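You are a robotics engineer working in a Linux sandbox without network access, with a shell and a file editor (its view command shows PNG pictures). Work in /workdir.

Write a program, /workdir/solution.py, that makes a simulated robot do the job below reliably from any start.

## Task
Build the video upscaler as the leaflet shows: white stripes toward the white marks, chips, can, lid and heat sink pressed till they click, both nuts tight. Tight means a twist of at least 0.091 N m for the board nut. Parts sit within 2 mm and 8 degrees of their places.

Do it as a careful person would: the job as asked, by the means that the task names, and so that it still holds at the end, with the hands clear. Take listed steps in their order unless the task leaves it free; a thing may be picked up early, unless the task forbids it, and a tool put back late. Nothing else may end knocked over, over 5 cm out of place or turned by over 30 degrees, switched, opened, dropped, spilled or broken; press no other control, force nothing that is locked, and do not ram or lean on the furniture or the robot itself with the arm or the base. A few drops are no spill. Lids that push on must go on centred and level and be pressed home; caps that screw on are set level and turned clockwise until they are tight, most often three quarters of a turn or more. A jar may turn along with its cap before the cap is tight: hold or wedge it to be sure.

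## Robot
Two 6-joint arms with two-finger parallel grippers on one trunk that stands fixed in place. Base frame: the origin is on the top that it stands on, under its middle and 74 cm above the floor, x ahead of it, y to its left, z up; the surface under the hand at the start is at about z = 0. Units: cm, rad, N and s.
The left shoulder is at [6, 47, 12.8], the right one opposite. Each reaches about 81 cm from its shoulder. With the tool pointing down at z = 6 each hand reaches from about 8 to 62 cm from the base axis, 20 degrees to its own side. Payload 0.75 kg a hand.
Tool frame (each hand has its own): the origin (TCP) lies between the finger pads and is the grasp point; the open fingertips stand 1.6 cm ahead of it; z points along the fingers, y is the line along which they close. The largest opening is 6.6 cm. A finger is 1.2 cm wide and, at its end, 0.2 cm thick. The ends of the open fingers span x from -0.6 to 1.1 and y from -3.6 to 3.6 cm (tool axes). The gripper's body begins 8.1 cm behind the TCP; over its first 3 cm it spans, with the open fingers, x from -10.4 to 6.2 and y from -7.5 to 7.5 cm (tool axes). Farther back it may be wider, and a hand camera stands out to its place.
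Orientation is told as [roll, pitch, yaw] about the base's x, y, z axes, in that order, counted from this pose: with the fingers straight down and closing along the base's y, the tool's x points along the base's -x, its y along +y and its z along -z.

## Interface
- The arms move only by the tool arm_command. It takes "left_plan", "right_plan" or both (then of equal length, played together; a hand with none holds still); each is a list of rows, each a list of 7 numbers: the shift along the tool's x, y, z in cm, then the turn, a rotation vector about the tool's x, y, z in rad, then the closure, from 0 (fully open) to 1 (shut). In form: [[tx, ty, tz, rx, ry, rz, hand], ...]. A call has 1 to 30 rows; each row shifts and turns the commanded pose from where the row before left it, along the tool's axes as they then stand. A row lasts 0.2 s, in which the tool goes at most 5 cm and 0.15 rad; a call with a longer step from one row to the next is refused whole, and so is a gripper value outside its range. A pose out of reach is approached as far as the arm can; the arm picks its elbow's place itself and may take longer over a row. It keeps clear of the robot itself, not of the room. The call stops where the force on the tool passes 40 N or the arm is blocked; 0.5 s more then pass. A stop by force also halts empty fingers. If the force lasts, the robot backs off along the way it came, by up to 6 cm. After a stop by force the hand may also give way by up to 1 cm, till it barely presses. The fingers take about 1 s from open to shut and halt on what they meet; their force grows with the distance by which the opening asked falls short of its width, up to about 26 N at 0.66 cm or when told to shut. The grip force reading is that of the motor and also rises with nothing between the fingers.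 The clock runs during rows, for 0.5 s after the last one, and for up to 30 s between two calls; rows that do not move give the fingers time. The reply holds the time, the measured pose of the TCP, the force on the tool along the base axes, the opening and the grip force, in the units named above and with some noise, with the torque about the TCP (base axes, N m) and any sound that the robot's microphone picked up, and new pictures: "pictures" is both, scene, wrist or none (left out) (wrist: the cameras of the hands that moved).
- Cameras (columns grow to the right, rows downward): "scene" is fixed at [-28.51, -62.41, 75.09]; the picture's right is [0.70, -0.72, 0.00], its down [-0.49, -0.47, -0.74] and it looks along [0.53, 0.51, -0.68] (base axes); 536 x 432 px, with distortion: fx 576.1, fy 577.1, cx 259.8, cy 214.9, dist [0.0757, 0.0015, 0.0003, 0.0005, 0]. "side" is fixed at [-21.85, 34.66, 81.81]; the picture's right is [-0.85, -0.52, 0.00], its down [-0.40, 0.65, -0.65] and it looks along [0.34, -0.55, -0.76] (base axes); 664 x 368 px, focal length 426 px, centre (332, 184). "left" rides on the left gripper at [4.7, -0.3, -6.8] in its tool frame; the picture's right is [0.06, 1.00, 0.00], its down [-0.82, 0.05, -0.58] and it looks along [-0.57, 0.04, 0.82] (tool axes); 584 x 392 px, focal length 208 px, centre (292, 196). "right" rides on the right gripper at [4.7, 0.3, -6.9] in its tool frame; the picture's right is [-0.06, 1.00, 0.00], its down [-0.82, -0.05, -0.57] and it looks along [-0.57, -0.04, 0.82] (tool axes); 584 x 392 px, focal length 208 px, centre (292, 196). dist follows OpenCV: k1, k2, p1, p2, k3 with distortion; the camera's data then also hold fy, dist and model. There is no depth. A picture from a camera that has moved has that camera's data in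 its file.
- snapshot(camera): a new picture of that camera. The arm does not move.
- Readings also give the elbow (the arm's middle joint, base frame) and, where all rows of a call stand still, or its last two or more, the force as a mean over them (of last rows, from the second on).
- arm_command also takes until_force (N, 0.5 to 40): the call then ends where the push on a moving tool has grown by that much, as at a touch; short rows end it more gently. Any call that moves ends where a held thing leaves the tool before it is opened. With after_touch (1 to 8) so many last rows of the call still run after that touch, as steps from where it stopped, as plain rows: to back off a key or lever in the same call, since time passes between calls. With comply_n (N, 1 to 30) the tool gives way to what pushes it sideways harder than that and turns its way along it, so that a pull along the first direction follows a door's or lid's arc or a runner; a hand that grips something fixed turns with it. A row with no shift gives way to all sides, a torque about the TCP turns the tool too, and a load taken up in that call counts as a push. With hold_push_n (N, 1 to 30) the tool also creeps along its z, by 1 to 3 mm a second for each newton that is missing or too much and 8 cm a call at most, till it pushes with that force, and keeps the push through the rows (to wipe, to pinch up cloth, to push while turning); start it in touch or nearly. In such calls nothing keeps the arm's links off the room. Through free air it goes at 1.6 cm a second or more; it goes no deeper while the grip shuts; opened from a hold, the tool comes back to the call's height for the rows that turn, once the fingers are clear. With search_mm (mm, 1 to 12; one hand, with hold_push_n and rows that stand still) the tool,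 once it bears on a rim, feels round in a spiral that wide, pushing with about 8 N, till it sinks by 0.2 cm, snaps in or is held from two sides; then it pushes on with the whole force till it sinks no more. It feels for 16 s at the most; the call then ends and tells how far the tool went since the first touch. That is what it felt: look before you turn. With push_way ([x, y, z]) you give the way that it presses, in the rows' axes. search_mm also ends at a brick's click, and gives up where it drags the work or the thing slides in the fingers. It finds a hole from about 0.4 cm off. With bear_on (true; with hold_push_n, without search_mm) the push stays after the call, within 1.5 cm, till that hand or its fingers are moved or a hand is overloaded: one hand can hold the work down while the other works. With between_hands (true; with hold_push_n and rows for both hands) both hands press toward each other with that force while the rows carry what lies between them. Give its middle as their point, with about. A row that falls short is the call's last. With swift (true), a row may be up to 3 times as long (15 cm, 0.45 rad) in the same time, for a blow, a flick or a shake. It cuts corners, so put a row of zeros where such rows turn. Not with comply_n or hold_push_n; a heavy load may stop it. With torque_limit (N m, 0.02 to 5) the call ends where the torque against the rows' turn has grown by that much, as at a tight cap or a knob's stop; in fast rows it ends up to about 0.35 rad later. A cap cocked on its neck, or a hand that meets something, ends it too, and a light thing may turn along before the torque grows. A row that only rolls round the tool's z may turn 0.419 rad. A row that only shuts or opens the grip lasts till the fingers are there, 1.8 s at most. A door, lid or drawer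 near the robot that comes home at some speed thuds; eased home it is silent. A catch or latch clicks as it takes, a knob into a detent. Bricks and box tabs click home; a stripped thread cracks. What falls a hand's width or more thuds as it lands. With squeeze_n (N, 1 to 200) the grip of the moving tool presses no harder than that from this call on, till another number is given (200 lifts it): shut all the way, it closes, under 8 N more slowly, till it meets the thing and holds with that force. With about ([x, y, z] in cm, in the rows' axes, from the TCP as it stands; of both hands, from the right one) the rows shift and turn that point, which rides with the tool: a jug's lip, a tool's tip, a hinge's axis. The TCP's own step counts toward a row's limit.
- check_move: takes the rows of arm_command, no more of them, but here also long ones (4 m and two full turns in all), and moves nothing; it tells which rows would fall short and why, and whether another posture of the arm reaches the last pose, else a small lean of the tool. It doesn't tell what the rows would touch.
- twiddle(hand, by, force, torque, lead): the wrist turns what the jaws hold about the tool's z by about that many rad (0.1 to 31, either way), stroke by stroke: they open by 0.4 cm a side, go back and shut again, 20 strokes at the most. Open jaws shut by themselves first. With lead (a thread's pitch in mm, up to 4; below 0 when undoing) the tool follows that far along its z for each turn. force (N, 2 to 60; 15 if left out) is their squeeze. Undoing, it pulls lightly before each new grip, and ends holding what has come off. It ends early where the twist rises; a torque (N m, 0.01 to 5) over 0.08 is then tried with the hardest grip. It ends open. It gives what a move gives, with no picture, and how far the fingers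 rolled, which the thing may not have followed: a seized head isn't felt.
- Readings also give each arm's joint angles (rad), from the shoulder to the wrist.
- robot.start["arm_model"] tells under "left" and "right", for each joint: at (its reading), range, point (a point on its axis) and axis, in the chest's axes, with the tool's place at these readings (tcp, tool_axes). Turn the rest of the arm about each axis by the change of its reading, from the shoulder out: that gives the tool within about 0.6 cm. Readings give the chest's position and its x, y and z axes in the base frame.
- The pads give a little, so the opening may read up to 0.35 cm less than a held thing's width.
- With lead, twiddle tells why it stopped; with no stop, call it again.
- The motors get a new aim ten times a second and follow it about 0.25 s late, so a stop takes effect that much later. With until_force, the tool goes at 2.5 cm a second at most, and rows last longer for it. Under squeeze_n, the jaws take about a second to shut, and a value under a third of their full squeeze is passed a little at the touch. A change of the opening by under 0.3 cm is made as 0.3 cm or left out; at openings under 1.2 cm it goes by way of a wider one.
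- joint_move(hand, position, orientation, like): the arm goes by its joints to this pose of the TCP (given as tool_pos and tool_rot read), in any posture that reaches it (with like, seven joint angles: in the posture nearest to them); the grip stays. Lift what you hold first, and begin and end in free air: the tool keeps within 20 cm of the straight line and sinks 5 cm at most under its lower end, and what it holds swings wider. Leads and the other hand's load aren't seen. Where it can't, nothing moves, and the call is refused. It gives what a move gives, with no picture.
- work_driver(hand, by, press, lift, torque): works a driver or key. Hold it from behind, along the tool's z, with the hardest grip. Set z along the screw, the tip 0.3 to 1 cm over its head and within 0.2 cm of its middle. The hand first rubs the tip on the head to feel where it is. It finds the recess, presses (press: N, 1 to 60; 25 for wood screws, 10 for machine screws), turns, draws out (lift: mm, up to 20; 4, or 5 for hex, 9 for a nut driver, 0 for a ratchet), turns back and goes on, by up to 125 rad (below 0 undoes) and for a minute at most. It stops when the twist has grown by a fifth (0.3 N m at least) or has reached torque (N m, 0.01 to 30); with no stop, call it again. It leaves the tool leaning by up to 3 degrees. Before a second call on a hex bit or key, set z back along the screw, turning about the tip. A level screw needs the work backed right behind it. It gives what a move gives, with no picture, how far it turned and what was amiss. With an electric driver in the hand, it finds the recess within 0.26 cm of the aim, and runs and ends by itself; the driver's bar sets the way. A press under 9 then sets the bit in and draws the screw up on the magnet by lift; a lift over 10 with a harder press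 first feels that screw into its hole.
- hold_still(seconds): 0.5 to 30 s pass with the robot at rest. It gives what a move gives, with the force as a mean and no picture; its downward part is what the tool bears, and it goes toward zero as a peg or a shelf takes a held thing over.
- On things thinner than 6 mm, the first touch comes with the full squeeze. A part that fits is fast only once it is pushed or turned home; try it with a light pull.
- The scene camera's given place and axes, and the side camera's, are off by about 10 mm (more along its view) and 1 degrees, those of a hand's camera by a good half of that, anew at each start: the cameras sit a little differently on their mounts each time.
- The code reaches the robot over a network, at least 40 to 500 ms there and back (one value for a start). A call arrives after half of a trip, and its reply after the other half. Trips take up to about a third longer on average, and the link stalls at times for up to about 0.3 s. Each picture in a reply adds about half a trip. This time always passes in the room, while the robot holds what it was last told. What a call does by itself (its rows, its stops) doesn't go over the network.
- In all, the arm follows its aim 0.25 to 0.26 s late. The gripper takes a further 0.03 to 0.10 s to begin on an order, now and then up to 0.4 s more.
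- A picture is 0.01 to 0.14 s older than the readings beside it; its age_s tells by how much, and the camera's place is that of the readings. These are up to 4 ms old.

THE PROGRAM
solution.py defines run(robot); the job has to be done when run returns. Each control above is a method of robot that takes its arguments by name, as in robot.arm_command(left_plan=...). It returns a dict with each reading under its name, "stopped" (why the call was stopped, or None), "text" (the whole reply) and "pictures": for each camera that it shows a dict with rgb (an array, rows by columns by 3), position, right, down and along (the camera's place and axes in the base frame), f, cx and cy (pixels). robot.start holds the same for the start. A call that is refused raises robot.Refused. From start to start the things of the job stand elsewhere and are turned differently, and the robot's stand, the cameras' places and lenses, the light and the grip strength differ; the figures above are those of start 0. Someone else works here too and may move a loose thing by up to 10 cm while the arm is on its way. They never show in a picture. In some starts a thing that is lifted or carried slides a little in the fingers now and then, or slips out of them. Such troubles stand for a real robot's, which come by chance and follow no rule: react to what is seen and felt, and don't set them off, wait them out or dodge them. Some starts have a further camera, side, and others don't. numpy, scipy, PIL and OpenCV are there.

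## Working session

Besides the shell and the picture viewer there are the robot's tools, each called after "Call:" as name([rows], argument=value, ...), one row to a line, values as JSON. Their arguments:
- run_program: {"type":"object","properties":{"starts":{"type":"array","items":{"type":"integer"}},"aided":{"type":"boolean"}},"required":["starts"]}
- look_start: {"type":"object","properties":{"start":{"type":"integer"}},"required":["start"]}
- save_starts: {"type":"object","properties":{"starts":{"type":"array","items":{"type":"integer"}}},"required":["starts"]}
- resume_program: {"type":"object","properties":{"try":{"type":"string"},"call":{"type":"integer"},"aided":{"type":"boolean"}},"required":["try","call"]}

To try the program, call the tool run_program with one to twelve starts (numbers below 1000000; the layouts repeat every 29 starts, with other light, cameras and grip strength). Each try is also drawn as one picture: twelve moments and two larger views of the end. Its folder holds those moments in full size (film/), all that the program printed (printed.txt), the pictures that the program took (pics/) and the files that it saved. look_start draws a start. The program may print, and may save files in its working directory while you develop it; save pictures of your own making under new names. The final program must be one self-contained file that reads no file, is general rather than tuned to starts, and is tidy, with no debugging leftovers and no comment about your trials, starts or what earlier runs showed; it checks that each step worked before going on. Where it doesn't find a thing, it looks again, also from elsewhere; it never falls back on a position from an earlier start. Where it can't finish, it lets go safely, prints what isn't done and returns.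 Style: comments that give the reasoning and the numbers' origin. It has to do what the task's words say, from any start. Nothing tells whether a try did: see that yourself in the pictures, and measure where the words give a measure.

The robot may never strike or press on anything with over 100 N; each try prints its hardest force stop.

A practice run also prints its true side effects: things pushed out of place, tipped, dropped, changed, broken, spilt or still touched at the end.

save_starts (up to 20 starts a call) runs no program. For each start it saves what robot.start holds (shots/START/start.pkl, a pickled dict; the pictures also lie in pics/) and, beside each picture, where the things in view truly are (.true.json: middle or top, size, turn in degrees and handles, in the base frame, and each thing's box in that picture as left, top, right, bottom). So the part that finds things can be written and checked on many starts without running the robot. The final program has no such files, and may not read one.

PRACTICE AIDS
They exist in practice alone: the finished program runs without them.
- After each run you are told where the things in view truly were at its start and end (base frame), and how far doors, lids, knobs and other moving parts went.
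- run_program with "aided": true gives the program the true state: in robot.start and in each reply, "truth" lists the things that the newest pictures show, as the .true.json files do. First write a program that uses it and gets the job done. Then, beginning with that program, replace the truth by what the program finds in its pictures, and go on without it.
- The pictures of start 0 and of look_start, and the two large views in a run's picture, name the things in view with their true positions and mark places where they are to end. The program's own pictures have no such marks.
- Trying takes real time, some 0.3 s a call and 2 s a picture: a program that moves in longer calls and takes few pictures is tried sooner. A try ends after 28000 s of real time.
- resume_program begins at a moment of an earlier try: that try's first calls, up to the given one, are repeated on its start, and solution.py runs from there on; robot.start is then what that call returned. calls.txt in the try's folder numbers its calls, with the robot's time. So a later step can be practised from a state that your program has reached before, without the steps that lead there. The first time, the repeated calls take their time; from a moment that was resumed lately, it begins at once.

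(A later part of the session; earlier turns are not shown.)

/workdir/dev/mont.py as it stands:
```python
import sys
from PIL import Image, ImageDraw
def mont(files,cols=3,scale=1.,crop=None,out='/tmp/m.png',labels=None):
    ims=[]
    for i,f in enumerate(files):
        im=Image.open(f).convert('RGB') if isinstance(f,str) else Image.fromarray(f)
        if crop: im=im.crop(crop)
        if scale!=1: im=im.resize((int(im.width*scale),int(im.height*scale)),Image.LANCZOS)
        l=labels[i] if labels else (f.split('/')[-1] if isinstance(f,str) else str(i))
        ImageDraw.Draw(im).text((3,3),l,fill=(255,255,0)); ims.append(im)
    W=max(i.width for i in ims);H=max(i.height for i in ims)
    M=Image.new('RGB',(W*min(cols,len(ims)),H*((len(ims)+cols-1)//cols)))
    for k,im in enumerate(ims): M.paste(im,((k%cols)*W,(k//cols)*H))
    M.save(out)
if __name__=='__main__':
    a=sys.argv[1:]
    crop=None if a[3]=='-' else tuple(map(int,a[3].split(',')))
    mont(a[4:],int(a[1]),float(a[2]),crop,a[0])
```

```bash
cd /workdir && cat src/b_see.py
```

```text
# -------------------------------------------------------------------------------------- seeing
FOCAL, CENTRE = 207.8, np.array([291.5, 195.5])  # the hand camera, in OpenCV's pixel counting


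def project(to_camera, points):
    p = carry(to_camera, points)
    return CENTRE + FOCAL * p[..., :2] / np.maximum(p[..., 2:], 0.5)


def sample(image, pixels):
    pixels = pixels.astype(np.float32)
    return cv2.remap(image, pixels[..., 0], pixels[..., 1], cv2.INTER_CUBIC,
                     borderMode=cv2.BORDER_REPLICATE)


def inside(image, pixels, margin=2):
    size = np.array(image.shape[1::-1])
    return np.all((pixels >= margin) & (pixels < size - 1 - margin), axis=-1)


def peak_offset(a, b, c):
    """Where the parabola through three equally spaced values has its top."""
    return 0.5 * (a - c) / np.minimum(a - 2 * b + c, -1e-9)


def fit_pose(camera, guess, prior, spread, points, pixels, normals, scale):
    """The pose that puts each model point on its line (pixel, normal) in the picture.

    The fit is robust beyond `scale` px, and is held to the pose `prior` by `spread`, one
    standard deviation for each part of the twist. Returns it with the misses in px.
    """
    view = inverse(camera)

    def misses(v):
        return np.sum((project(view @ prior @ from_twist(v), points) - pixels) * normals, axis=1)

    v = to_twist(inverse(prior) @ guess)
    for _ in range(6):
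        miss = misses(v)
        jac = np.array([(misses(v + d) - miss) / 1e-5 for d in np.eye(6) * 1e-5]).T
        weight = 1 / (scale ** 2 + miss ** 2)
        hold = 1 / np.square(spread)
        v = v - np.linalg.solve((jac.T * weight) @ jac + np.diag(hold),
                                (jac.T * weight) @ miss + hold * v)
    return prior @ from_twist(v), misses(v)


def edge(a, b, outward, step=0.1, trim=0.1):
    """Points along a straight edge, each with the edge's way and its outward side (n x 3 x 3)."""
    a, b = np.array(a, float), np.array(b, float)
    length = np.linalg.norm(b - a)
    along, count = (b - a) / length, max(1, int((length - 2 * trim) / step) + 1)
    return np.array([[(a + b) / 2 + s * along, along, outward]
                     for s in (np.arange(count) - (count - 1) / 2) * step])


def outline(corners, z=0.0, step=0.1, trim=0.1):
    """The edges of a level polygon that runs anticlockwise."""
    sides = []
    for a, b in zip(corners, np.roll(corners, -1, axis=0)):
        outward = np.array([b[1] - a[1], a[0] - b[0], 0]) / np.linalg.norm(b - a)
        sides.append(edge((*a, z), (*b, z), outward, step, trim))
    return np.concatenate(sides)


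def box(x0, x1, y0, y1):
    return np.array([(x0, y0), (x1, y0), (x1, y1), (x0, y1)], float)


def ring(x, y, radius, count):
    """A polygon whose sides touch a circle."""
    angles = 2 * np.pi * (np.arange(count) + 0.5) / count
    return [x, y] + radius / np.cos(np.pi / count) * np.c_[np.cos(angles), np.sin(angles)]


def find_edges(channel, to_camera, edges, reach, either=False):
    """For each model edge, the steepest outward fall (or change) of a channel within `reach` px.

    Returns the pixels, the edges' normals in the picture and the slopes found.
    """
    at = project(to_camera, edges[:, 0])
    along, outward = (project(to_camera, edges[:, 0] + 0.01 * edges[:, k]) - at for k in (1, 2))
    along /= np.linalg.norm(along, axis=1, keepdims=True) + 1e-12
    normal = along[:, ::-1] * [1, -1]
    normal *= np.sign(np.sum(normal * outward, axis=1, keepdims=True))
    steps = np.arange(-reach - 1, reach + 1.01, 0.5)
    line = at[:, None] + steps[:, None] * normal[:, None]
    profile = sum(sample(channel, line + k * along[:, None]) for k in (-1, 0, 1)) / 3
    fall = profile[:, :-2] - profile[:, 2:]
    fall = np.abs(fall) if either else fall
    rows, best = np.arange(len(at)), fall[:, 1:-1].argmax(axis=1) + 1
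    a, b, c = (fall[rows, best + k] for k in (-1, 0, 1))
    good = (b >= a) & (b >= c) & inside(channel, at)
    shift = steps[best + 1] + 0.5 * np.clip(peak_offset(a, b, c), -1, 1)
    return at + shift[:, None] * normal, normal, b * good


# The board's frame: origin at the middle of the printed board's top, x away from the white marks.
BOARD_TOP = 1.4  # cm above the bench
BOARD_EDGE = box(-9.2, 9.2, -6.2, 6.2)
# What covers the blue print: three chip sockets, the can's socket, the fence and the header.
BOARD_COVERED = [box(-8.2, -2.3, 3.0, 5.0), box(-8.4, -4.5, -1.0, 1.0), box(-8.4, -4.5, -5.0, -3.0),
                 box(-1.9, 0.7, -4.9, -3.5), box(-1.9, 1.5, -1.6, 1.2), box(6.4, 7.2, -1.3, 1.3)]
# The print's free-standing solder pads: x, y and the number of dots, which stand in a row along y.
PADS = np.array([
    (-8.74, -1.12, 2), (-8.73, 3.26, 1), (-8.22, -1.47, 2), (-8.10, 1.94, 3), (-8.03, 1.40, 1),
    (-7.39, 2.28, 3), (-6.55, -1.45, 2), (-5.42, 1.61, 2), (-4.82, 2.68, 2), (-4.22, -5.67, 1),
    (-4.18, 2.59, 3), (-3.93, -4.28, 3), (-3.88, 1.76, 3), (-3.48, -5.89, 1), (-3.22, 1.86, 2),
    (-2.71, 2.35, 3), (-2.66, -4.17, 2), (-2.44, -0.27, 2), (-2.21, 5.30, 3), (-2.12, -5.88, 1),
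    (-2.04, 2.63, 2), (-1.60, -2.85, 1), (-1.51, 2.71, 3), (-1.01, 2.85, 1), (-0.62, -2.22, 3),
    (0.20, -2.61, 1), (0.34, 5.89, 1), (0.38, 3.55, 3), (0.76, -2.01, 2), (1.24, -3.55, 2),
    (1.27, 4.98, 2), (1.41, -4.63, 2), (1.56, -2.93, 3), (1.73, 2.64, 3), (1.76, 0.16, 2),
    (1.79, -1.57, 2), (2.02, -2.29, 2), (2.12, 1.38, 2), (2.12, -4.47, 3), (2.19, -0.22, 2),
    (2.29, 3.45, 1), (2.37, -2.64, 1), (2.55, 5.89, 1), (2.56, 2.99, 3), (2.79, -4.42, 1),
    (2.95, 2.27, 3), (2.99, -2.44, 2), (3.61, 5.80, 1), (3.83, 2.85, 3), (4.00, 3.69, 2),
    (4.48, -3.58, 3), (5.27, 3.87, 3), (5.28, -1.73, 1), (5.49, -3.31, 1), (5.99, 4.90, 1),
    (6.31, 1.64, 2), (6.32, 2.68, 2), (6.34, -1.84, 2), (6.48, 3.24, 2), (7.00, -3.42, 3),
    (7.13, -1.98, 3), (7.54, -4.56, 3), (7.76, -0.93, 1), (7.83, -0.19, 1), (7.91, -1.86, 3),
    (8.06, 0.72, 2), (8.14, -0.31, 3), (8.39, -3.29, 3), (8.51, -1.65, 3), (8.75, 3.97, 3)])
PAD_POINTS = PADS * [1, 1, 0]
DOT_PITCH, DOT_SIGMA = 0.125, 0.035  # cm; a dot of 0.14 cm is taken as a Gaussian


def blueness(rgb):
    r, g, b = np.moveaxis(rgb.astype(np.float32), -1, 0)
    return (b - np.maximum(r, g)) / (b + 20)


def find_pads(red, to_camera, reach):
    """Matches a drawing of each pad within `reach` px. Returns the pads found and their pixels."""
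    at = project(to_camera, PAD_POINTS)
    slope = np.stack([project(to_camera, PAD_POINTS + d) - at for d in np.eye(3)[:2] * 0.01], -1)
    slope /= 0.01
    found, pixels = [], []
    for k in np.flatnonzero(inside(red, at, reach + 14)):
        count, jac = int(PADS[k, 2]), slope[k]
        blur = DOT_SIGMA ** 2 * jac @ jac.T + 0.7 ** 2 * np.eye(2)
        dots = np.outer((np.arange(count) - (count - 1) / 2) * DOT_PITCH, jac[:, 1])
        w, h = np.minimum(12, np.ceil(np.abs(dots[0]) + 3 * np.sqrt(np.diag(blur)))).astype(int)
        u, v = np.round(at[k]).astype(int)
        grid = np.stack(np.meshgrid(np.arange(u - w, u + w + 1), np.arange(v - h, v + h + 1)), -1)
        d = grid[:, :, None] - at[k] - dots
        drawing = np.exp(-0.5 * np.sum(d @ np.linalg.inv(blur) * d, axis=-1)).sum(axis=-1)
        window = red[v - h - reach:v + h + reach + 1, u - w - reach:u + w + reach + 1]
        score = cv2.matchTemplate(window, drawing.astype(np.float32), cv2.TM_CCOEFF_NORMED)
        j, i = np.unravel_index(score.argmax(), score.shape)
        if score[j, i] > 0.75 and 0 < min(i, j) and max(i, j) < 2 * reach:
            fine = [peak_offset(*score[j, i - 1:i + 2]), peak_offset(*score[j - 1:j + 2, i])]
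            found.append(k)
            pixels.append(at[k] + [i - reach, j - reach] + fine)
    return np.array(found, int), np.reshape(pixels, (-1, 2))


def fit_board(rgb, camera, guess, spread, reaches=(5, 2)):
    """The board's pose from its pads, with the pads that agree on it and their pixels."""
    red, board = rgb[..., 0].astype(np.float32), guess
    for reach in reaches:
        found, pixels = find_pads(red, inverse(camera) @ board, reach)
        if len(found) < 6:
            return guess, found, pixels
        lines = (np.repeat(PAD_POINTS[found], 2, axis=0), np.repeat(pixels, 2, axis=0),
                 np.tile(np.eye(2), (len(found), 1)))
        for scale in (reach / 2, 0.2):
            board, miss = fit_pose(camera, board, guess, spread, *lines, scale)
    good = np.linalg.norm(miss.reshape(-1, 2), axis=1) < 0.6
    return board, found[good], pixels[good]


def bench_grid(middle, half, z, step):
    """Points of a level square, as rows along y by columns along x."""
    ticks = np.arange(-half, half + step / 2, step)
    x, y = np.meshgrid(middle[0] + ticks, middle[1] + ticks)
    return np.stack([x, y, np.full_like(x, z)], axis=-1)


def draw(shapes, half, step, yaw):
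    """A top view of filled polygons (corners, value), turned by yaw, on a grid as bench_grid's."""
    n = int(round(half / step))
    image = np.zeros((2 * n + 1, 2 * n + 1), np.float32)
    turn = level(0, 0, 0, yaw)[:2, :2]
    for corners, value in shapes:
        fixed = np.round((corners @ turn.T / step + n) * 16).astype(np.int32)
        cv2.fillConvexPoly(image, fixed, float(value), shift=4)
    return image


def search_board(rgb, camera, middle, half):
    """The board's pose with no guess but a patch of bench; the camera may be some degrees off."""
    blue, step = blueness(rgb), 0.25
    grid = bench_grid(middle, half + 13, BOARD_TOP, step)
    pixels = project(inverse(camera), grid)
    top = (sample(blue, pixels) > 0.12) * inside(blue, pixels).astype(np.float32)
    # Blue counts for the board where its print is, and against it on the rim and the sockets.
    shapes = [(box(-10.7, 10.7, -7.7, 7.7), -1), (BOARD_EDGE, 1)]
    shapes += [(corners, -1) for corners in BOARD_COVERED]
    tries = []
    for yaw in np.radians(np.arange(0, 360, 4)):
        score = cv2.matchTemplate(top, draw(shapes, 13, step, yaw), cv2.TM_CCORR)
        j, i = np.unravel_index(score.argmax(), score.shape)
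        tries.append((score[j, i], level(*grid[j + 52, i + 52], yaw)))
    rough = max(tries, key=lambda t: t[0])[1]
    edges, spread = outline(BOARD_EDGE, 0, 0.4, 0.6), [2, 2, 1.5, 0.1, 0.1, 0.2]
    fits = []
    for guess in (rough, rough @ level(0, 0, 0, np.pi)):  # only the pads tell the ends apart
        board = guess
        for reach in (12, 6, 3):
            pixels, normals, fall = find_edges(blue, inverse(camera) @ board, edges, reach)
            good = fall > 0.03
            board, _ = fit_pose(camera, board, guess, spread, edges[good, 0], pixels[good],
                                normals[good], reach / 4)
        fits.append(fit_board(rgb, camera, board, spread, (4, 3, 2)))
    return max(fits, key=lambda fit: len(fit[1]))
```

```bash
cd /workdir && cat src/c_arm.py
```

```text
# -------------------------------------------------------------------------------------- moving
OPENING = 6.6  # cm, the fingers wide open
TIP = 1.6  # cm from the TCP to the fingertips
MOUNT = from_twist([4.651, 0.264, -6.868, -0.468, -0.498, 1.576])  # the camera, as drawn
# How far each joint's aim must lead it, either way, before friction lets it follow (rad).
STICK = np.array([0.003, 0.017, 0.008, 0.005, 0.003, 0.002])
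SAG = np.array([0.0, 0.020, 0.007, 0.0, 0.002, 0.0])  # how far its weight pulls each joint down
STIFF = np.array([150, 300, 330, 40, 120, 40])  # N m per rad
SHIFT = np.array([1, 1, 1, 0, 0, 0])


LOG=[];TAG=[""]
class Trouble(Exception):
    """A step did not work."""


class Arm:
    """One arm. Poses given to it are true ones: it allows for the joints' offsets."""

    def __init__(self, robot, side):
        self.robot, self.side = robot, side
        self.chain = Chain(robot.start, side)
        self.offsets, self.mount = np.zeros(6), MOUNT
        self.closure = 0.0
        self.sounds = []
        self.take(robot.start)
        self.aim = self.chain.forward(self.q)

    def take(self, reply):
        """Notes a reply's readings. The pose is told more finely than the joint angles."""
        self.reply = reply
        coarse = np.array(reply[self.side + "_joint angles"])[Chain.JOINTS]
        fine = self.chain.solve(read_pose(reply, self.side), coarse)
        self.q = coarse if fine is None else fine
        extra={k:v for k,v in reply.items() if not k.startswith(('left_','right_','chest','right j','left j')) and k not in ('time_s','text','stopped','pictures','truth','arm_model','stops so far')}
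        if extra or reply.get('stopped'): print('   EXTRA',reply['time_s'],extra,reply.get('stopped'))
        self.gap = reply[self.side + "_finger_gap"]
        self.force = np.array(reply.get(self.side + "_mean force", reply[self.side + "_ft_force"]))
        return reply

    @property
    def tool(self):
        return self.chain.forward(self.q + self.offsets)

    @property
    def camera(self):
        return self.tool @ self.mount

    def joints_for(self, target, near=None):
        q = self.chain.solve(target, (self.q if near is None else near) + self.offsets)
        if q is None:
            raise Trouble("a pose is out of reach")
        return q - self.offsets

    def rows(self, *aims, pace=4.5):
        """Rows that lead from the present aim through others, at most `pace` cm and 0.14 rad each."""
        rows = []
        for start, aim in zip((self.aim, *aims), aims):
            turn = to_twist(inverse(start) @ aim)[3:]
            shift = aim[:3, 3] - start[:3, 3]
            n = int(max(np.linalg.norm(shift) / pace, np.linalg.norm(turn) / 0.14)) + 1
            axes = [(start @ pose(turn=turn * k / n))[:3, :3] for k in range(n)]
            rows += [[*(a.T @ shift / n), *(turn / n), self.closure] for a in axes]
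        return rows

    def play(self, rows, **options):
        for k in range(0, len(rows), 30):
            plan = [[float(v) for v in row] for row in rows[k:k + 30]]
            self.take(self.robot.arm_command(**{self.side + "_plan": plan}, **options))
            if self.reply["stopped"]:
                self.aim = self.chain.forward(self.q)
                return False
            for row in plan:
                self.aim = self.aim @ from_twist(row)
        return True

    def rest(self, rows=1):
        return [[0, 0, 0, 0, 0, 0, self.closure]] * rows

    def aim_at(self, q, way):
        """The aim that brings the joints to q against their weight and friction, moving this way."""
        reach = np.linalg.norm(self.chain.forward(q)[:2, 3] - self.chain.points[0, :2])
        grow = np.array([1, reach / 50, 1, 1, 1, 1])  # the shoulder's load grows with the reach
        return self.chain.forward(q + grow * (np.clip(way / 0.002, -1, 1) * STICK - SAG))

    def travel(self, *targets, pace=3.0):
        """Goes along straight lines, to within about 0.3 cm."""
        q, aims = self.q, []
        for start, target in zip((self.tool, *targets), targets):
            twist = gap_between(target, start)
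            n = int(max(np.linalg.norm(twist[:3]) / pace, np.linalg.norm(twist[3:]) / 0.1)) + 1
            for k in range(1, n + 1):
                before, q = q, self.joints_for(moved(start, twist * k / n), q)
                if not aims:
                    aims.append(self.aim_at(before, q - before))
                aims.append(self.aim_at(q, q - before))
        return self.play(self.rows(*aims))

    def jump(self, target):
        q = self.joints_for(target)
        aim = self.chain.forward(q)
        rot = Rotation.from_matrix(aim[:3, :3] @ DOWN[:3, :3]).as_euler("xyz")
        self.take(self.robot.joint_move(hand=self.side, position=aim[:3, 3].tolist(),
                                        orientation=rot.tolist(), like=np.insert(q, 2, 0).tolist()))
        self.aim = aim

    def nudge(self, twist):
        return self.play(self.rows(moved(self.aim, twist), pace=0.5))

    def push(self, newtons):
        """Bears down that much harder, straight down: each joint is bent by its share."""
        q = self.chain.solve(self.aim, self.q)
        torque = -self.chain.jacobian(self.q)[2] / 100 * newtons
        return self.play(self.rows(self.chain.forward(q + torque / STIFF), pace=0.3) + self.rest(2))

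    def settle(self, target, across=0.05, upright=0.05, tries=12, log=None):
        """Closes in on a pose by the readings, which the soft joints otherwise miss."""
        for _ in range(tries):
            error = gap_between(target, self.tool)
            if log is not None: log.append(error)
            askew = np.linalg.norm(error[3:]) > 0.012
            if not askew and np.hypot(*error[:2]) < across and abs(error[2]) < upright:
                return True
            self.nudge(0.8 * error * (1 if askew else SHIFT))
        return False

    def grip(self, gap):
        self.closure = float(np.clip(1 - gap / OPENING, 0, 1))
        self.play(self.rest(1))

    def picture(self):
        self.play(self.rest(1), pictures="wrist")
        if LOG is not None: LOG.append(dict(tag=TAG[0], rgb=self.reply["pictures"][self.side]["rgb"], q=self.q, cam=self.camera, tool=self.tool, gap=self.gap, truth=self.reply.get("truth"), t=self.reply["time_s"], raw={k:v for k,v in self.reply["pictures"][self.side].items() if k!="rgb"}))
        return self.reply["pictures"][self.side]["rgb"]


def hand_at(x, y, z, yaw, lean=0.0):
    """The tool with its fingertips' middle at a point, leaning away from its camera's side."""
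    return level(x, y, z, yaw) @ DOWN @ pose(turn=(0, -lean, 0)) @ pose((0, 0, -TIP))


def calibrate(arm, views, board):
    """Fits the joints' offsets, the camera's mount and the board's place to pads seen.

    Each view is (joint readings, pads, their pixels). Returns the board and the rms miss in px.
    """
    def unpack(x):
        return x[:6], MOUNT @ from_twist(x[6:12]), level(x[12], x[13], BOARD_TOP, x[14])

    def misses(x):
        offsets, mount, place = unpack(x)
        out = [project(inverse(arm.chain.forward(q + offsets) @ mount) @ place, PAD_POINTS[pads])
               - pixels for q, pads, pixels in views]
        return np.r_[np.concatenate(out).ravel(), x[:12] / spread]

    spread = np.array([0.003] + [0.05] * 5 + [1.0] * 3 + [0.05] * 3)
    x = np.r_[arm.offsets, to_twist(inverse(MOUNT) @ arm.mount), board[:2, 3], yaw_of(board)]
    fit = least_squares(misses, x, x_scale="jac")
    arm.offsets, arm.mount, board = unpack(fit.x)
    return board, np.sqrt(np.mean(fit.fun[:-12] ** 2))


def finger_edges(gap):
    """The outline of both fingertips as the hand camera sees it, in the tool's frame."""
    sides = []
    for s in (-1, 1):
        y = s * (gap / 2 + 0.02)
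        sides += [edge((-0.19, y, TIP), (-0.39, y, -2.0), (-1, 0, 0), trim=0.3),
                  edge((-0.19, y, TIP), (0.87, y, TIP), (0, -s, 1), 0.05, 0.15),
                  edge((0.87, y + s * 0.05, TIP), (1.38, y + s * 1.24, -1.0), (1, 0, 0), trim=0.3)]
    return np.concatenate(sides)


def behind_fingers(arm, shape, margin):
    """The pixels that the fingers cover: their tips' outline, drawn on to the picture's rim."""
    mask = np.zeros(shape[:2], np.uint8)
    for s in (-1, 1):
        y = s * arm.gap / 2
        far, near, out, back = project(inverse(arm.mount), [
            (-0.19, y, TIP), (0.87, y, TIP), (1.38, y + s * 1.24, -1.0), (-0.39, y, -2.0)])
        bend = near + 1.5 * (out - near)
        corners = [far, near, bend, bend + (s * 300, -10), bend + (s * 300, 300),
                   far + 6 * (back - far)]
        cv2.fillPoly(mask, [np.round(corners).astype(np.int32)], 1)
    return cv2.dilate(mask, np.ones((2 * margin + 1,) * 2, np.uint8))


def square_fingers(arm, pictures):
    """Finds the last joint's offset, which only shows in how the fingers lie in the picture.

    The fingers are grey and the bench and board are not, so they stand out in the mean colour
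    strength of some pictures. Returns the share of their outline that was found.
    """
    colour = np.mean([np.ptp(rgb, axis=2) for rgb in pictures], axis=0).astype(np.float32)
    edges, hand = finger_edges(arm.gap), np.eye(4)
    for reach in (14, 8, 4, 2):
        pixels, normals, fall = find_edges(-colour, inverse(arm.mount) @ hand, edges, reach)
        good = fall > 2
        hand, miss = fit_pose(arm.mount, hand, np.eye(4), [0.1, 0.1, 0.1, 0.001, 0.001, 0.1],
                              edges[good, 0], pixels[good], normals[good], reach / 4)
    roll = yaw_of(hand)
    arm.offsets[5] += roll
    arm.mount = level(0, 0, 0, -roll) @ arm.mount
    print('fingers',to_twist(hand))
    return np.sum(np.abs(miss) < 1) / len(edges)
```

```bash
cd /workdir && cat src/d_parts.py; cat dev/t1.py; cat dev/e8.py; cat dev/lib.py
```

```text
# --------------------------------------------------------------------------------------- parts
# A part's frame has its origin at the middle of its top, x away from the stripe, z up. Its look
# is a list of regions of one shade each; a region is one or more convex bodies.


def prism(corners, top=0.0, foot=None):
    return np.array([(x, y, z) for z in {top, top if foot is None else foot} for x, y in corners])


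def grey(rgb):
    return rgb.astype(np.float32).mean(axis=2, keepdims=True)


def colour(rgb):
    return rgb.astype(np.float32)


def warmth(rgb):
    r, _, b = np.split(rgb.astype(np.float32), 3, axis=2)
    return 200 * (r - b) / (r + b + 30)


def chip_look(half, text):
    top = box(-half, half, -0.69, 0.69)
    return [[prism(top, 0, -0.35)], [prism(top)], [prism(box(*line)) for line in text],
            [prism(box(-half + 0.135, -half + 0.5, -0.62, 0.62))]]


CAN_TOP, LID_TOP, SINK_TOP = box(-1, 1, -0.63, 0.63), box(-1.8, 1.8, -1.5, 1.5), box(-1.18, 1.18, -0.67, 0.67)
BLOCK_TOP = box(-0.8, 0.8, -2.05, 2.05)
LOOKS = {
 'long scaler chip': (grey, chip_look(2.575, [(-1.45, 1.85, 0.08, 0.44), (-0.85, 1.25, -0.44, -0.08)])),
 'frame store chip': (grey, chip_look(1.575, [(-0.85, 1.25, 0.06, 0.33), (-0.6, 1.0, -0.33, -0.06)])),
 'clock can': (grey, [[prism(CAN_TOP, 0, -0.45)], [prism(CAN_TOP)], [prism(box(-0.47, 0.83, -0.27, 0.27))],
                      [prism(box(-0.37, 0.73, -0.12, 0.12))], [prism(box(-0.92, -0.55, -0.47, 0.47))]]),
 'shield lid': (grey, [[prism(LID_TOP, 0, -0.8)], [prism(LID_TOP)],
                       [prism(ring(x, y, 0.1, 8)) for x in (-1, 0, 1) for y in (-0.6, 0.6)]]),
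 'heat sink': (grey, [[prism(SINK_TOP, 0, -2.2)], [prism(SINK_TOP)]]),
 'output board': (colour, [[prism(BLOCK_TOP, 0, -1.34)]] + [[prism(box(-0.55, 0.55, y - 0.45, y + 0.45))] for y in (-1.38, 0, 1.38)]),
 'board nut': (warmth, [[prism(ring(0, 0, 0.75, 24), 0, -1.2)], [prism(ring(0, 0, 0.7, 24))]]),
}
FLAT = [0.5, 0.5, 0, 0, 0, 0.2]


def depth_in(body, to_camera, pixels):
    """How far each pixel lies inside the outline of a convex body, in px."""
    corners = project(to_camera, body)
    corners = corners[cv2.convexHull(corners.astype(np.float32), returnPoints=False)[:, 0]]
    along = np.roll(corners, -1, axis=0) - corners
    inward = along[:, ::-1] * [-1, 1] / (np.linalg.norm(along, axis=1, keepdims=True) + 1e-9)
    return (pixels @ inward.T - np.sum(corners * inward, axis=1)).min(axis=1)


def shades(look, to_camera, pixels, blur):
    """A column for each region's share of each pixel, and three for a sloping background."""
    regions = [sum(1 / (1 + np.exp(np.clip(-1.7 * depth_in(body, to_camera, pixels) / blur, -30, 30)))
                   for body in region) for region in look]
    return np.c_[np.transpose(regions), np.ones(len(pixels)), (pixels - pixels.mean(axis=0)) / 50]


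def fit_look(look, views, guess, spread=FLAT, blurs=(2.5, 1.6, 1.0, 1.0), rim=3.0, dbg=None):
    """The pose at which a part's regions, each of whatever shade suits it, explain the pictures.

    A view is (image, camera, mask of hidden pixels); `spread` says how far each part of the
    twist may go. Returns the pose and the share of the pictures' variation that it explains.
    """
    free, spread = np.flatnonzero(spread), np.array(spread, float)
    v = np.zeros(6)
    for blur in blurs:
        patches = []
        for image, camera, hidden in views:
            view = inverse(camera) @ guess @ from_twist(v)
            corners = project(view, look[0][0])
            low = np.maximum(corners.min(axis=0) - 10, 0).astype(int)
            high = np.minimum(corners.max(axis=0) + 10, image.shape[1::-1]).astype(int)
            pixels = np.mgrid[low[0]:high[0], low[1]:high[1]].reshape(2, -1).T
            keep = depth_in(look[0][0], view, pixels) > -rim * (blur if rim > 0 else 1)
            pixels = pixels[keep & (hidden[pixels[:, 1], pixels[:, 0]] == 0)]
            if len(pixels) > 50:
                soft = cv2.GaussianBlur(image, (0, 0), np.sqrt(blur ** 2 - 0.75))
                values = soft[pixels[:, 1], pixels[:, 0]].reshape(len(pixels), -1)
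                patches.append([inverse(camera) @ guess, pixels, values, np.ones((len(pixels), 1))])
        if not patches:
            return guess, 0.0
        for _ in range(3):
            normal, right, explained = np.diag(1 / spread[free] ** 2), -v[free] / spread[free] ** 2, []
            for patch in patches:
                view, pixels, values, weight = patch
                columns = shades(look, view @ from_twist(v), pixels, blur)
                solver = np.linalg.pinv(columns * weight, 1e-4)
                tones = solver @ (values * weight)
                miss = values - columns @ tones
                noise = 1.5 * np.median(np.abs(miss)) + 0.5
                jac = []
                for d in np.eye(6)[free] * 1e-3:
                    change = (shades(look, view @ from_twist(v + d), pixels, blur) - columns) @ tones * weight
                    jac.append((change - (columns * weight) @ (solver @ change)).ravel() / 1e-3)
                jac = np.array(jac) / (4 * noise)  # neighbouring pixels are far from independent
                normal, right = normal + jac @ jac.T, right + jac @ (miss * weight).ravel() / (4 * noise)
                patch[3] = 1 / np.sqrt(1 + np.mean(miss ** 2, axis=1, keepdims=True) / (2.5 * noise) ** 2)
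                explained.append(1 - np.mean(miss ** 2) / np.mean(values.var(axis=0) + 1))
            v[free] += np.linalg.solve(normal, right)
    if dbg is not None: dbg.extend([pixels, values, columns @ tones, tones, np.sqrt(np.diag(np.linalg.inv(normal)))])
    return guess @ from_twist(v), np.mean(explained)


import pickle
np.set_printoptions(precision=3,suppress=True,linewidth=160)
def survey(robot):
    arm=Arm(robot,'right');left=Arm(robot,'left')
    if left.tool[1,3]<30:
        left.play(left.rows(left.chain.forward(left.q+[0,-.3,.2,0,0,0])));left.travel(hand_at(26,42,26,0))
    arm.travel(hand_at(18,-25,18,np.pi/2))
    arm.jump(hand_at(17,-1,13,np.pi/2))
    im=arm.picture();B,ix,px=search_board(im,arm.camera,(16,4),12)
    views=[(arm.q,ix,px)];ims=[im]
    for dx,dy,z,dyaw,lean in [(0,0,7,0,0),(-2,-4,6,.5,.25),(4,-4,7,-.5,-.25),(4,-8,12,0,.35),(-2,-9,6,-.3,0),(3,-1,9,.7,-.3)]:
        y=min(B[1,3],4)
        arm.travel(hand_at(max(B[0,3],16)+dx,y+dy,z,np.pi/2+dyaw,lean))
        im=arm.picture();ims.append(im)
        B2,ix,px=fit_board(im,arm.camera,B,[1,1,1,.05,.05,.05])
        n0=len(ix)
        if n0<20: B2,ix,px=search_board(im,arm.camera,B[:2,3],3)
        if len(ix)>=15: views.append((arm.q,ix,px))
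        B,rms=calibrate(arm,views,B)
    print(len(views),round(rms,2),square_fingers(arm,ims),arm.offsets,to_twist(inverse(MOUNT)@arm.mount),to_twist(B))
    return arm,left,B,views,ims
def truth_frame(robot,B):
    t=[t for t in robot.start['truth'] if 'upsc' in t['name']][0]['centre']
    a=np.arctan2(B[1,3]+47,B[0,3]-6)-np.arctan2(t[1]+47,t[0]-6)
    return pose((6,-47,0))@level(0,0,0,a)@pose((-6,47,0))
def fmt(log): return ' '.join('(%d %d %d)'%tuple(np.round(e[:3]*100)) for e in log)+' r'+str(np.round(log[-1][3:]*1000))
SPEC={'long scaler chip':(1.55,.3,1.6),'frame store chip':(1.55,.3,1.6),'clock can':(1.7,.4,1.3),'shield lid':(1.2,.5,3.0),'heat sink':(2.6,1.,1.3),'output board':(1.9,.9,4.1),'board nut':(1.6,.8,1.5)}

SEATS={'long scaler chip':(-5,4,.8),'frame store chip':(-6.2,0,.8),'frame2':(-6.2,-4,.8),'clock can':(-.4,-4.2,.9),'shield lid':(-.2,-.2,.8),'heat sink':(1.4,4.2,2.2),'output board':(6.8,0,2.3),'board nut':(6.8,4.4,2.2)}
def view_of(arm,name,margin=2):
    im=arm.picture();return (LOOKS[name][0](im),arm.camera,behind_fingers(arm,im.shape,margin))
def tr(arm,name): return [(u['centre'],u['yaw'],u['tilt']) for u in arm.reply['truth'] if u['name']==name]
def pick(robot,arm,W,name,k=0,lean=0.,dx=.3):
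    top,depth,w=SPEC[name];TAG[0]=name;look=LOOKS[name][1]
    t=[t for t in robot.start['truth'] if t['name']==name][k]
    P=W@level(*t['centre'][:2],top,np.radians(t['yaw']))
    H=hand_at(dx,0,-depth,np.pi,lean)
    G=lambda h:shifted(P@H,(0,0,h))
    arm.closure=1-min(6.6,w+1.6)/6.6
    arm.travel(shifted(arm.tool,(0,0,max(0,8-arm.tool[2,3]))),G(6),G(3.5));v=view_of(arm,name)
    ts=[u for u in arm.reply['truth'] if u['name']==name]
    if ts:
        u=min(ts,key=lambda u:np.linalg.norm(np.subtract(u['centre'],t['centre'])))
        if np.linalg.norm(np.subtract(u['centre'],t['centre']))>.15:
            print('MOVED',name,t['centre'],u['centre'],u['yaw'],arm.reply['time_s']);P=W@level(*u['centre'][:2],top+u['centre'][2]-t['centre'][2],np.radians(u['yaw']));arm.travel(G(3.5));v=view_of(arm,name)
    sp=np.array(FLAT);sp[5]*='nut' not in name
    rim=-2 if name in('clock can','shield lid') else 3
    P,q=fit_look(look,[v],P,sp,rim=rim)
    arm.travel(G(1.4),pace=1);lg=[];arm.settle(G(.4),.1,.15,log=lg);arm.settle(G(0.03),.07,.05,log=lg);print(name,fmt(lg))
    v2=view_of(arm,name);P1,q=fit_look(look,[v,v2],P,sp+[0,0,.3,0,0,0],rim=rim);P,q=fit_look(look,[v2],P,sp,rim=rim)
    arm.grip(0);v=view_of(arm,name);P2,q2=fit_look(look,[v],P,sp,rim=rim)
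    held=inverse(arm.tool)@P2
    print('  z2',round(P1[2,3]-top,3),'closing moved',to_twist(inverse(P)@P2),'held',to_twist(H@held),round(q,2),round(q2,2),arm.gap)
    p=arm.tool;arm.travel(shifted(p,(0,0,1)),pace=.5);print('  lift',gap_between(arm.tool,p))
    arm.travel(shifted(p,(0,0,5)));v=view_of(arm,name)
    P3,q3=fit_look(look,[v],arm.tool@held,[.3,.1,.3,0,.05,.05],rim=rim);print('  lifted',to_twist(inverse(arm.tool@held)@P3),round(q3,2))
    return held
def see_board(arm,B):
    im=arm.picture();B2,ix,px=fit_board(im,arm.camera,B,[.5,.5,.1,.005,.005,.05])
    print('  board',len(ix),to_twist(inverse(B)@B2));return B2
def lower(arm,held,S,z0,z1,verbose=True):
    "S: seat pose; from z0 above to z1"
    G=lambda h:shifted(S@inverse(held),(0,0,h))
    arm.travel(G(z0+.5),pace=1);lg=[];arm.settle(G(z0),.04,.1,log=lg);s=fmt(lg[-1:])+'%d |'%len(lg)
    for i in range(12):
        e=gap_between(G(z1),arm.tool);d=e*SHIFT*.8;d[2]=max(e[2],-.12)
        arm.nudge(d);e=-to_twist(inverse(S)@arm.tool@held)*-100
        s+=' (%d %d %d|%.0f)'%(*np.round(e[:3]),arm.force[2])
        if arm.force[2]>8 or e[2]<z1*100+3: break
    print(s)
def run(robot):
    arm,left,B,views,ims=survey(robot);W=truth_frame(robot,B)
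    name='long scaler chip';held=pick(robot,arm,W,name)
    S=lambda dx=0,dy=0:B@level(*SEATS[name])@level(dx,dy,0)
    G=lambda h:shifted(S()@inverse(held),(0,0,h))
    arm.travel(G(5),G(2));B=see_board(arm,B)
    for dx,dy in [(0,.2),(0,.12),(0,.07),(.2,0),(.1,0),(0,0)]:
        print('offset',dx,dy);lower(arm,held,S(dx,dy),.5,0);B=see_board(arm,B);print('  ',tr(arm,name))
        if dx or dy: arm.travel(shifted(arm.tool,(0,0,1.8)),pace=.5)
    arm.grip(2.6);B=see_board(arm,B);print('  ',tr(arm,name))
    arm.travel(shifted(arm.tool,(0,0,2.5)),pace=.5);arm.grip(0)
    Pp=lambda h:S()@hand_at(.3,0,h,np.pi)
    arm.travel(Pp(1));arm.settle(Pp(.3),.1,.1);B=see_board(arm,B)
    for i in range(14):
        arm.push(3);print('push',i,to_twist(inverse(Pp(0))@arm.tool)[:3],arm.force)
        if arm.force[2]>28: break
    print(arm.reply['text'][-300:])
    arm.travel(shifted(arm.tool,(0,0,3)),pace=.5);arm.grip(6.6);B=see_board(arm,B);print('  ',tr(arm,name))
    pickle.dump((LOG,B,W,arm.offsets,arm.mount),open('log.pkl','wb'))
import sys,pickle,time;sys.path.insert(0,'/workdir/dev')
import glob
for _f in sorted(glob.glob('/workdir/src/[a-d]_*.py')): exec(open(_f).read())
from mont import mont
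np.set_printoptions(precision=3,suppress=True,linewidth=170)
def zoom(rgb,crop,s=5,gam=.7):
    x0,y0,x1,y1=crop;im=cv2.resize(rgb[y0:y1,x0:x1],None,fx=s,fy=s,interpolation=cv2.INTER_CUBIC)
    im=((im/255.)**gam*255).astype(np.uint8)
    return im,(lambda p:tuple(np.round((np.asarray(p)-[x0-.5,y0-.5])*s-.5).astype(int).tolist()))
```

View /workdir/start0/pics/000_scene.png

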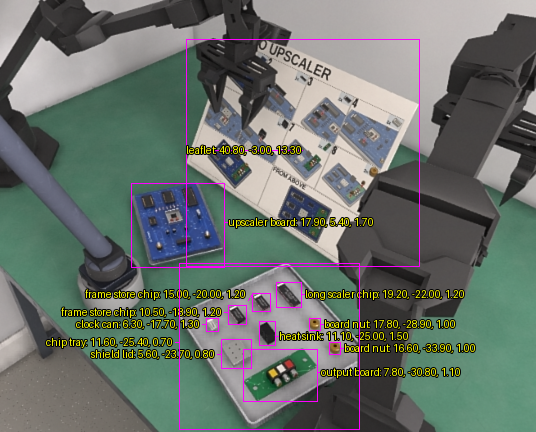

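```bash
cd /workdir && cat dev/e9.py; cat dev/mont.py; ls runs/012_start3 runs/013_start3; python -c "
import json
d=json.load(open('start0/pics/000_scene.json'));print(list(d))
import glob
print(glob.glob('shots/0/pics/*'))
d=json.load(open('shots/0/pics/000_scene.true.json'))
print(json.dumps(d)[:5000])
"
```

```text
import pickle
def descend(arm,G,mode):
    r=G[:3,3]-arm.chain.points[0];r[2]=0;R=np.linalg.norm(r);r/=R;t=np.array([r[1],-r[0],0]);z=np.array([0,0,1.])
    F=np.array([t,r,z]);slack=0;b=.0027*R;out=[]
    for i in range(14):
        e=F@gap_between(G,arm.tool)[:3];out.append(-e)
        if e[2]>-.03: break
        d=np.array([e[0],e[1]*.6,max(e[2],-.13)])
        if mode==0: d[0]*=.8
        if mode in(1,3): d[0]+=np.clip(e[0]/.03,-1,1)*b*.8-slack
        if mode==3: d[1]=np.clip(e[1]*.35,-.04,.04)
        a1=shifted(arm.aim,d[0]*t+d[1]*r);a2=shifted(a1,d[2]*z);aims=[a1,a2]
        if mode==2: aims=[shifted(a2,t*b*k) for k in (1.6,-1.4,1.2,-1.,.8,-.6)]+[a2]
        p=arm.tool[:3,3];arm.play(arm.rows(*aims))
        slack=np.clip(slack+d[0]-t@(arm.tool[:3,3]-p),-b,b)
    return np.array(out)
def run(robot):
    arm=Arm(robot,'right');out=[];rng=np.random.default_rng(0)
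    arm.travel(hand_at(18,-25,18,np.pi/2));arm.jump(hand_at(18,-2,10,np.pi/2))
    for rep in range(4):
        for y in (-2,8):
            for mode in range(4):
                G=hand_at(18+rng.uniform(-2,2),y+rng.uniform(-.5,.5),6,np.pi/2)
                arm.travel(shifted(G,(0,0,3)),shifted(G,(0,0,1.)),pace=1.5)
                o=descend(arm,G,mode);out.append((y,mode,o))
    pickle.dump(out,open('log.pkl','wb'))
import sys
from PIL import Image, ImageDraw
def mont(files,cols=3,scale=1.,crop=None,out='/tmp/m.png',labels=None):
    ims=[]
    for i,f in enumerate(files):
        im=Image.open(f).convert('RGB') if isinstance(f,str) else Image.fromarray(f)
        if crop: im=im.crop(crop)
        if scale!=1: im=im.resize((int(im.width*scale),int(im.height*scale)),Image.LANCZOS)
        l=labels[i] if labels else (f.split('/')[-1] if isinstance(f,str) else str(i))
        ImageDraw.Draw(im).text((3,3),l,fill=(255,255,0)); ims.append(im)
    W=max(i.width for i in ims);H=max(i.height for i in ims)
    M=Image.new('RGB',(W*min(cols,len(ims)),H*((len(ims)+cols-1)//cols)))
    for k,im in enumerate(ims): M.paste(im,((k%cols)*W,(k//cols)*H))
    M.save(out)
if __name__=='__main__':
    a=sys.argv[1:]
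    crop=None if a[3]=='-' else tuple(map(int,a[3].split(',')))
    mont(a[4:],int(a[1]),float(a[2]),crop,a[0])
runs/012_start3:
calls.txt
film
film.png
log.pkl
pics
printed.txt
solution.py

runs/013_start3:
calls.txt
film
film.png
log.pkl
pics
printed.txt
solution.py
['position', 'right', 'down', 'along', 'f', 'cx', 'cy', 'fy', 'dist', 'model', 'age_s']
['shots/0/pics/000_scene.png', 'shots/0/pics/000_left.json', 'shots/0/pics/000_left.png', 'shots/0/pics/000_side.true.json', 'shots/0/pics/000_scene.json', 'shots/0/pics/000_scene.true.json', 'shots/0/pics/000_right.true.json', 'shots/0/pics/000_right.png', 'shots/0/pics/000_left.true.json', 'shots/0/pics/000_side.json', 'shots/0/pics/000_right.json', 'shots/0/pics/000_side.png']
{"time_s": 0.0, "things": [{"name": "upscaler board", "centre": [17.9, 5.4, 1.7], "size": [19.6, 13.6, 3.3], "yaw": -117.0, "tilt": 0, "foot_top_z": [0.0, 3.3], "box": [131, 183, 224, 267]}, {"name": "output board", "centre": [7.8, -30.8, 1.1], "size": [3.8, 10.6, 1.5], "yaw": -103.0, "tilt": 0, "foot_top_z": [0.4, 1.9], "box": [243, 349, 317, 401]}, {"name": "long scaler chip", "centre": [19.2, -22.0, 1.2], "size": [5.2, 1.6, 0.7], "yaw": -103.0, "tilt": 0, "foot_top_z": [0.9, 1.5], "box": [276, 282, 301, 307]}, {"name": "frame store chip", "centre": [15.0, -20.0, 1.2], "size": [3.2, 1.6, 0.7], "yaw": -103.0, "tilt": 0, "foot_top_z": [0.9, 1.5], "box": [252, 293, 270, 311]}, {"name": "frame store chip", "centre": [10.5, -18.9, 1.2], "size": [3.2, 1.6, 0.7], "yaw": -103.0, "tilt": 0, "foot_top_z": [0.9, 1.5], "box": [228, 305, 246, 324]}, {"name": "clock can", "centre": [6.3, -17.7, 1.3], "size": [2.0, 1.3, 0.9], "yaw": -103.0, "tilt": 0, "foot_top_z": [0.9, 1.7], "box": [206, 318, 218, 331]}, {"name": "shield lid", "centre": [5.6, -23.7, 0.8],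 "size": [3.6, 3.0, 0.8], "yaw": -103.0, "tilt": 0, "foot_top_z": [0.4, 1.2], "box": [221, 339, 251, 368]}, {"name": "heat sink", "centre": [11.1, -25.0, 1.5], "size": [2.4, 1.3, 2.2], "yaw": -103.0, "tilt": 0, "foot_top_z": [0.4, 2.6], "box": [259, 321, 275, 345]}, {"name": "board nut", "centre": [17.8, -28.9, 1.0], "size": [1.5, 1.5, 1.2], "yaw": -103.0, "tilt": 0, "foot_top_z": [0.4, 1.6], "box": [309, 318, 320, 330]}, {"name": "board nut", "centre": [16.6, -33.9, 1.0], "size": [1.5, 1.5, 1.2], "yaw": -103.0, "tilt": 0, "foot_top_z": [0.4, 1.6], "box": [329, 342, 340, 354]}, {"name": "leaflet", "centre": [40.8, -3.0, 13.3], "size": [42.0, 19.3, 26.5], "yaw": -91.0, "tilt": 0, "foot_top_z": [0.0, 26.5], "box": [186, 39, 419, 266]}, {"name": "chip tray", "centre": [11.6, -25.4, 0.7], "size": [22.2, 21.2, 1.3], "yaw": -103.0, "tilt": 0, "foot_top_z": [0.0, 1.3], "box": [179, 263, 359, 429]}]}
```

```bash
cd /workdir && cat > /tmp/a.py <<'E'
exec(open('dev/lib.py').read())
L,B,W,off,mount=pickle.load(open('runs/012_start3/log.pkl','rb'))
mont([L[i]['rgb'] for i in (0,1,7,8)],2,1.3,out='/tmp/m.png')
mont([L[9+7*k+j]['rgb'] for k in range(7) for j in (0,2,4)],6,1.3,crop=(190,110,400,320),out='/tmp/m2.png',labels=[L[9+7*k+j]['tag'] for k in range(7) for j in (0,2,4)])
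E
python /tmp/a.py
```

```text
(no output)
```

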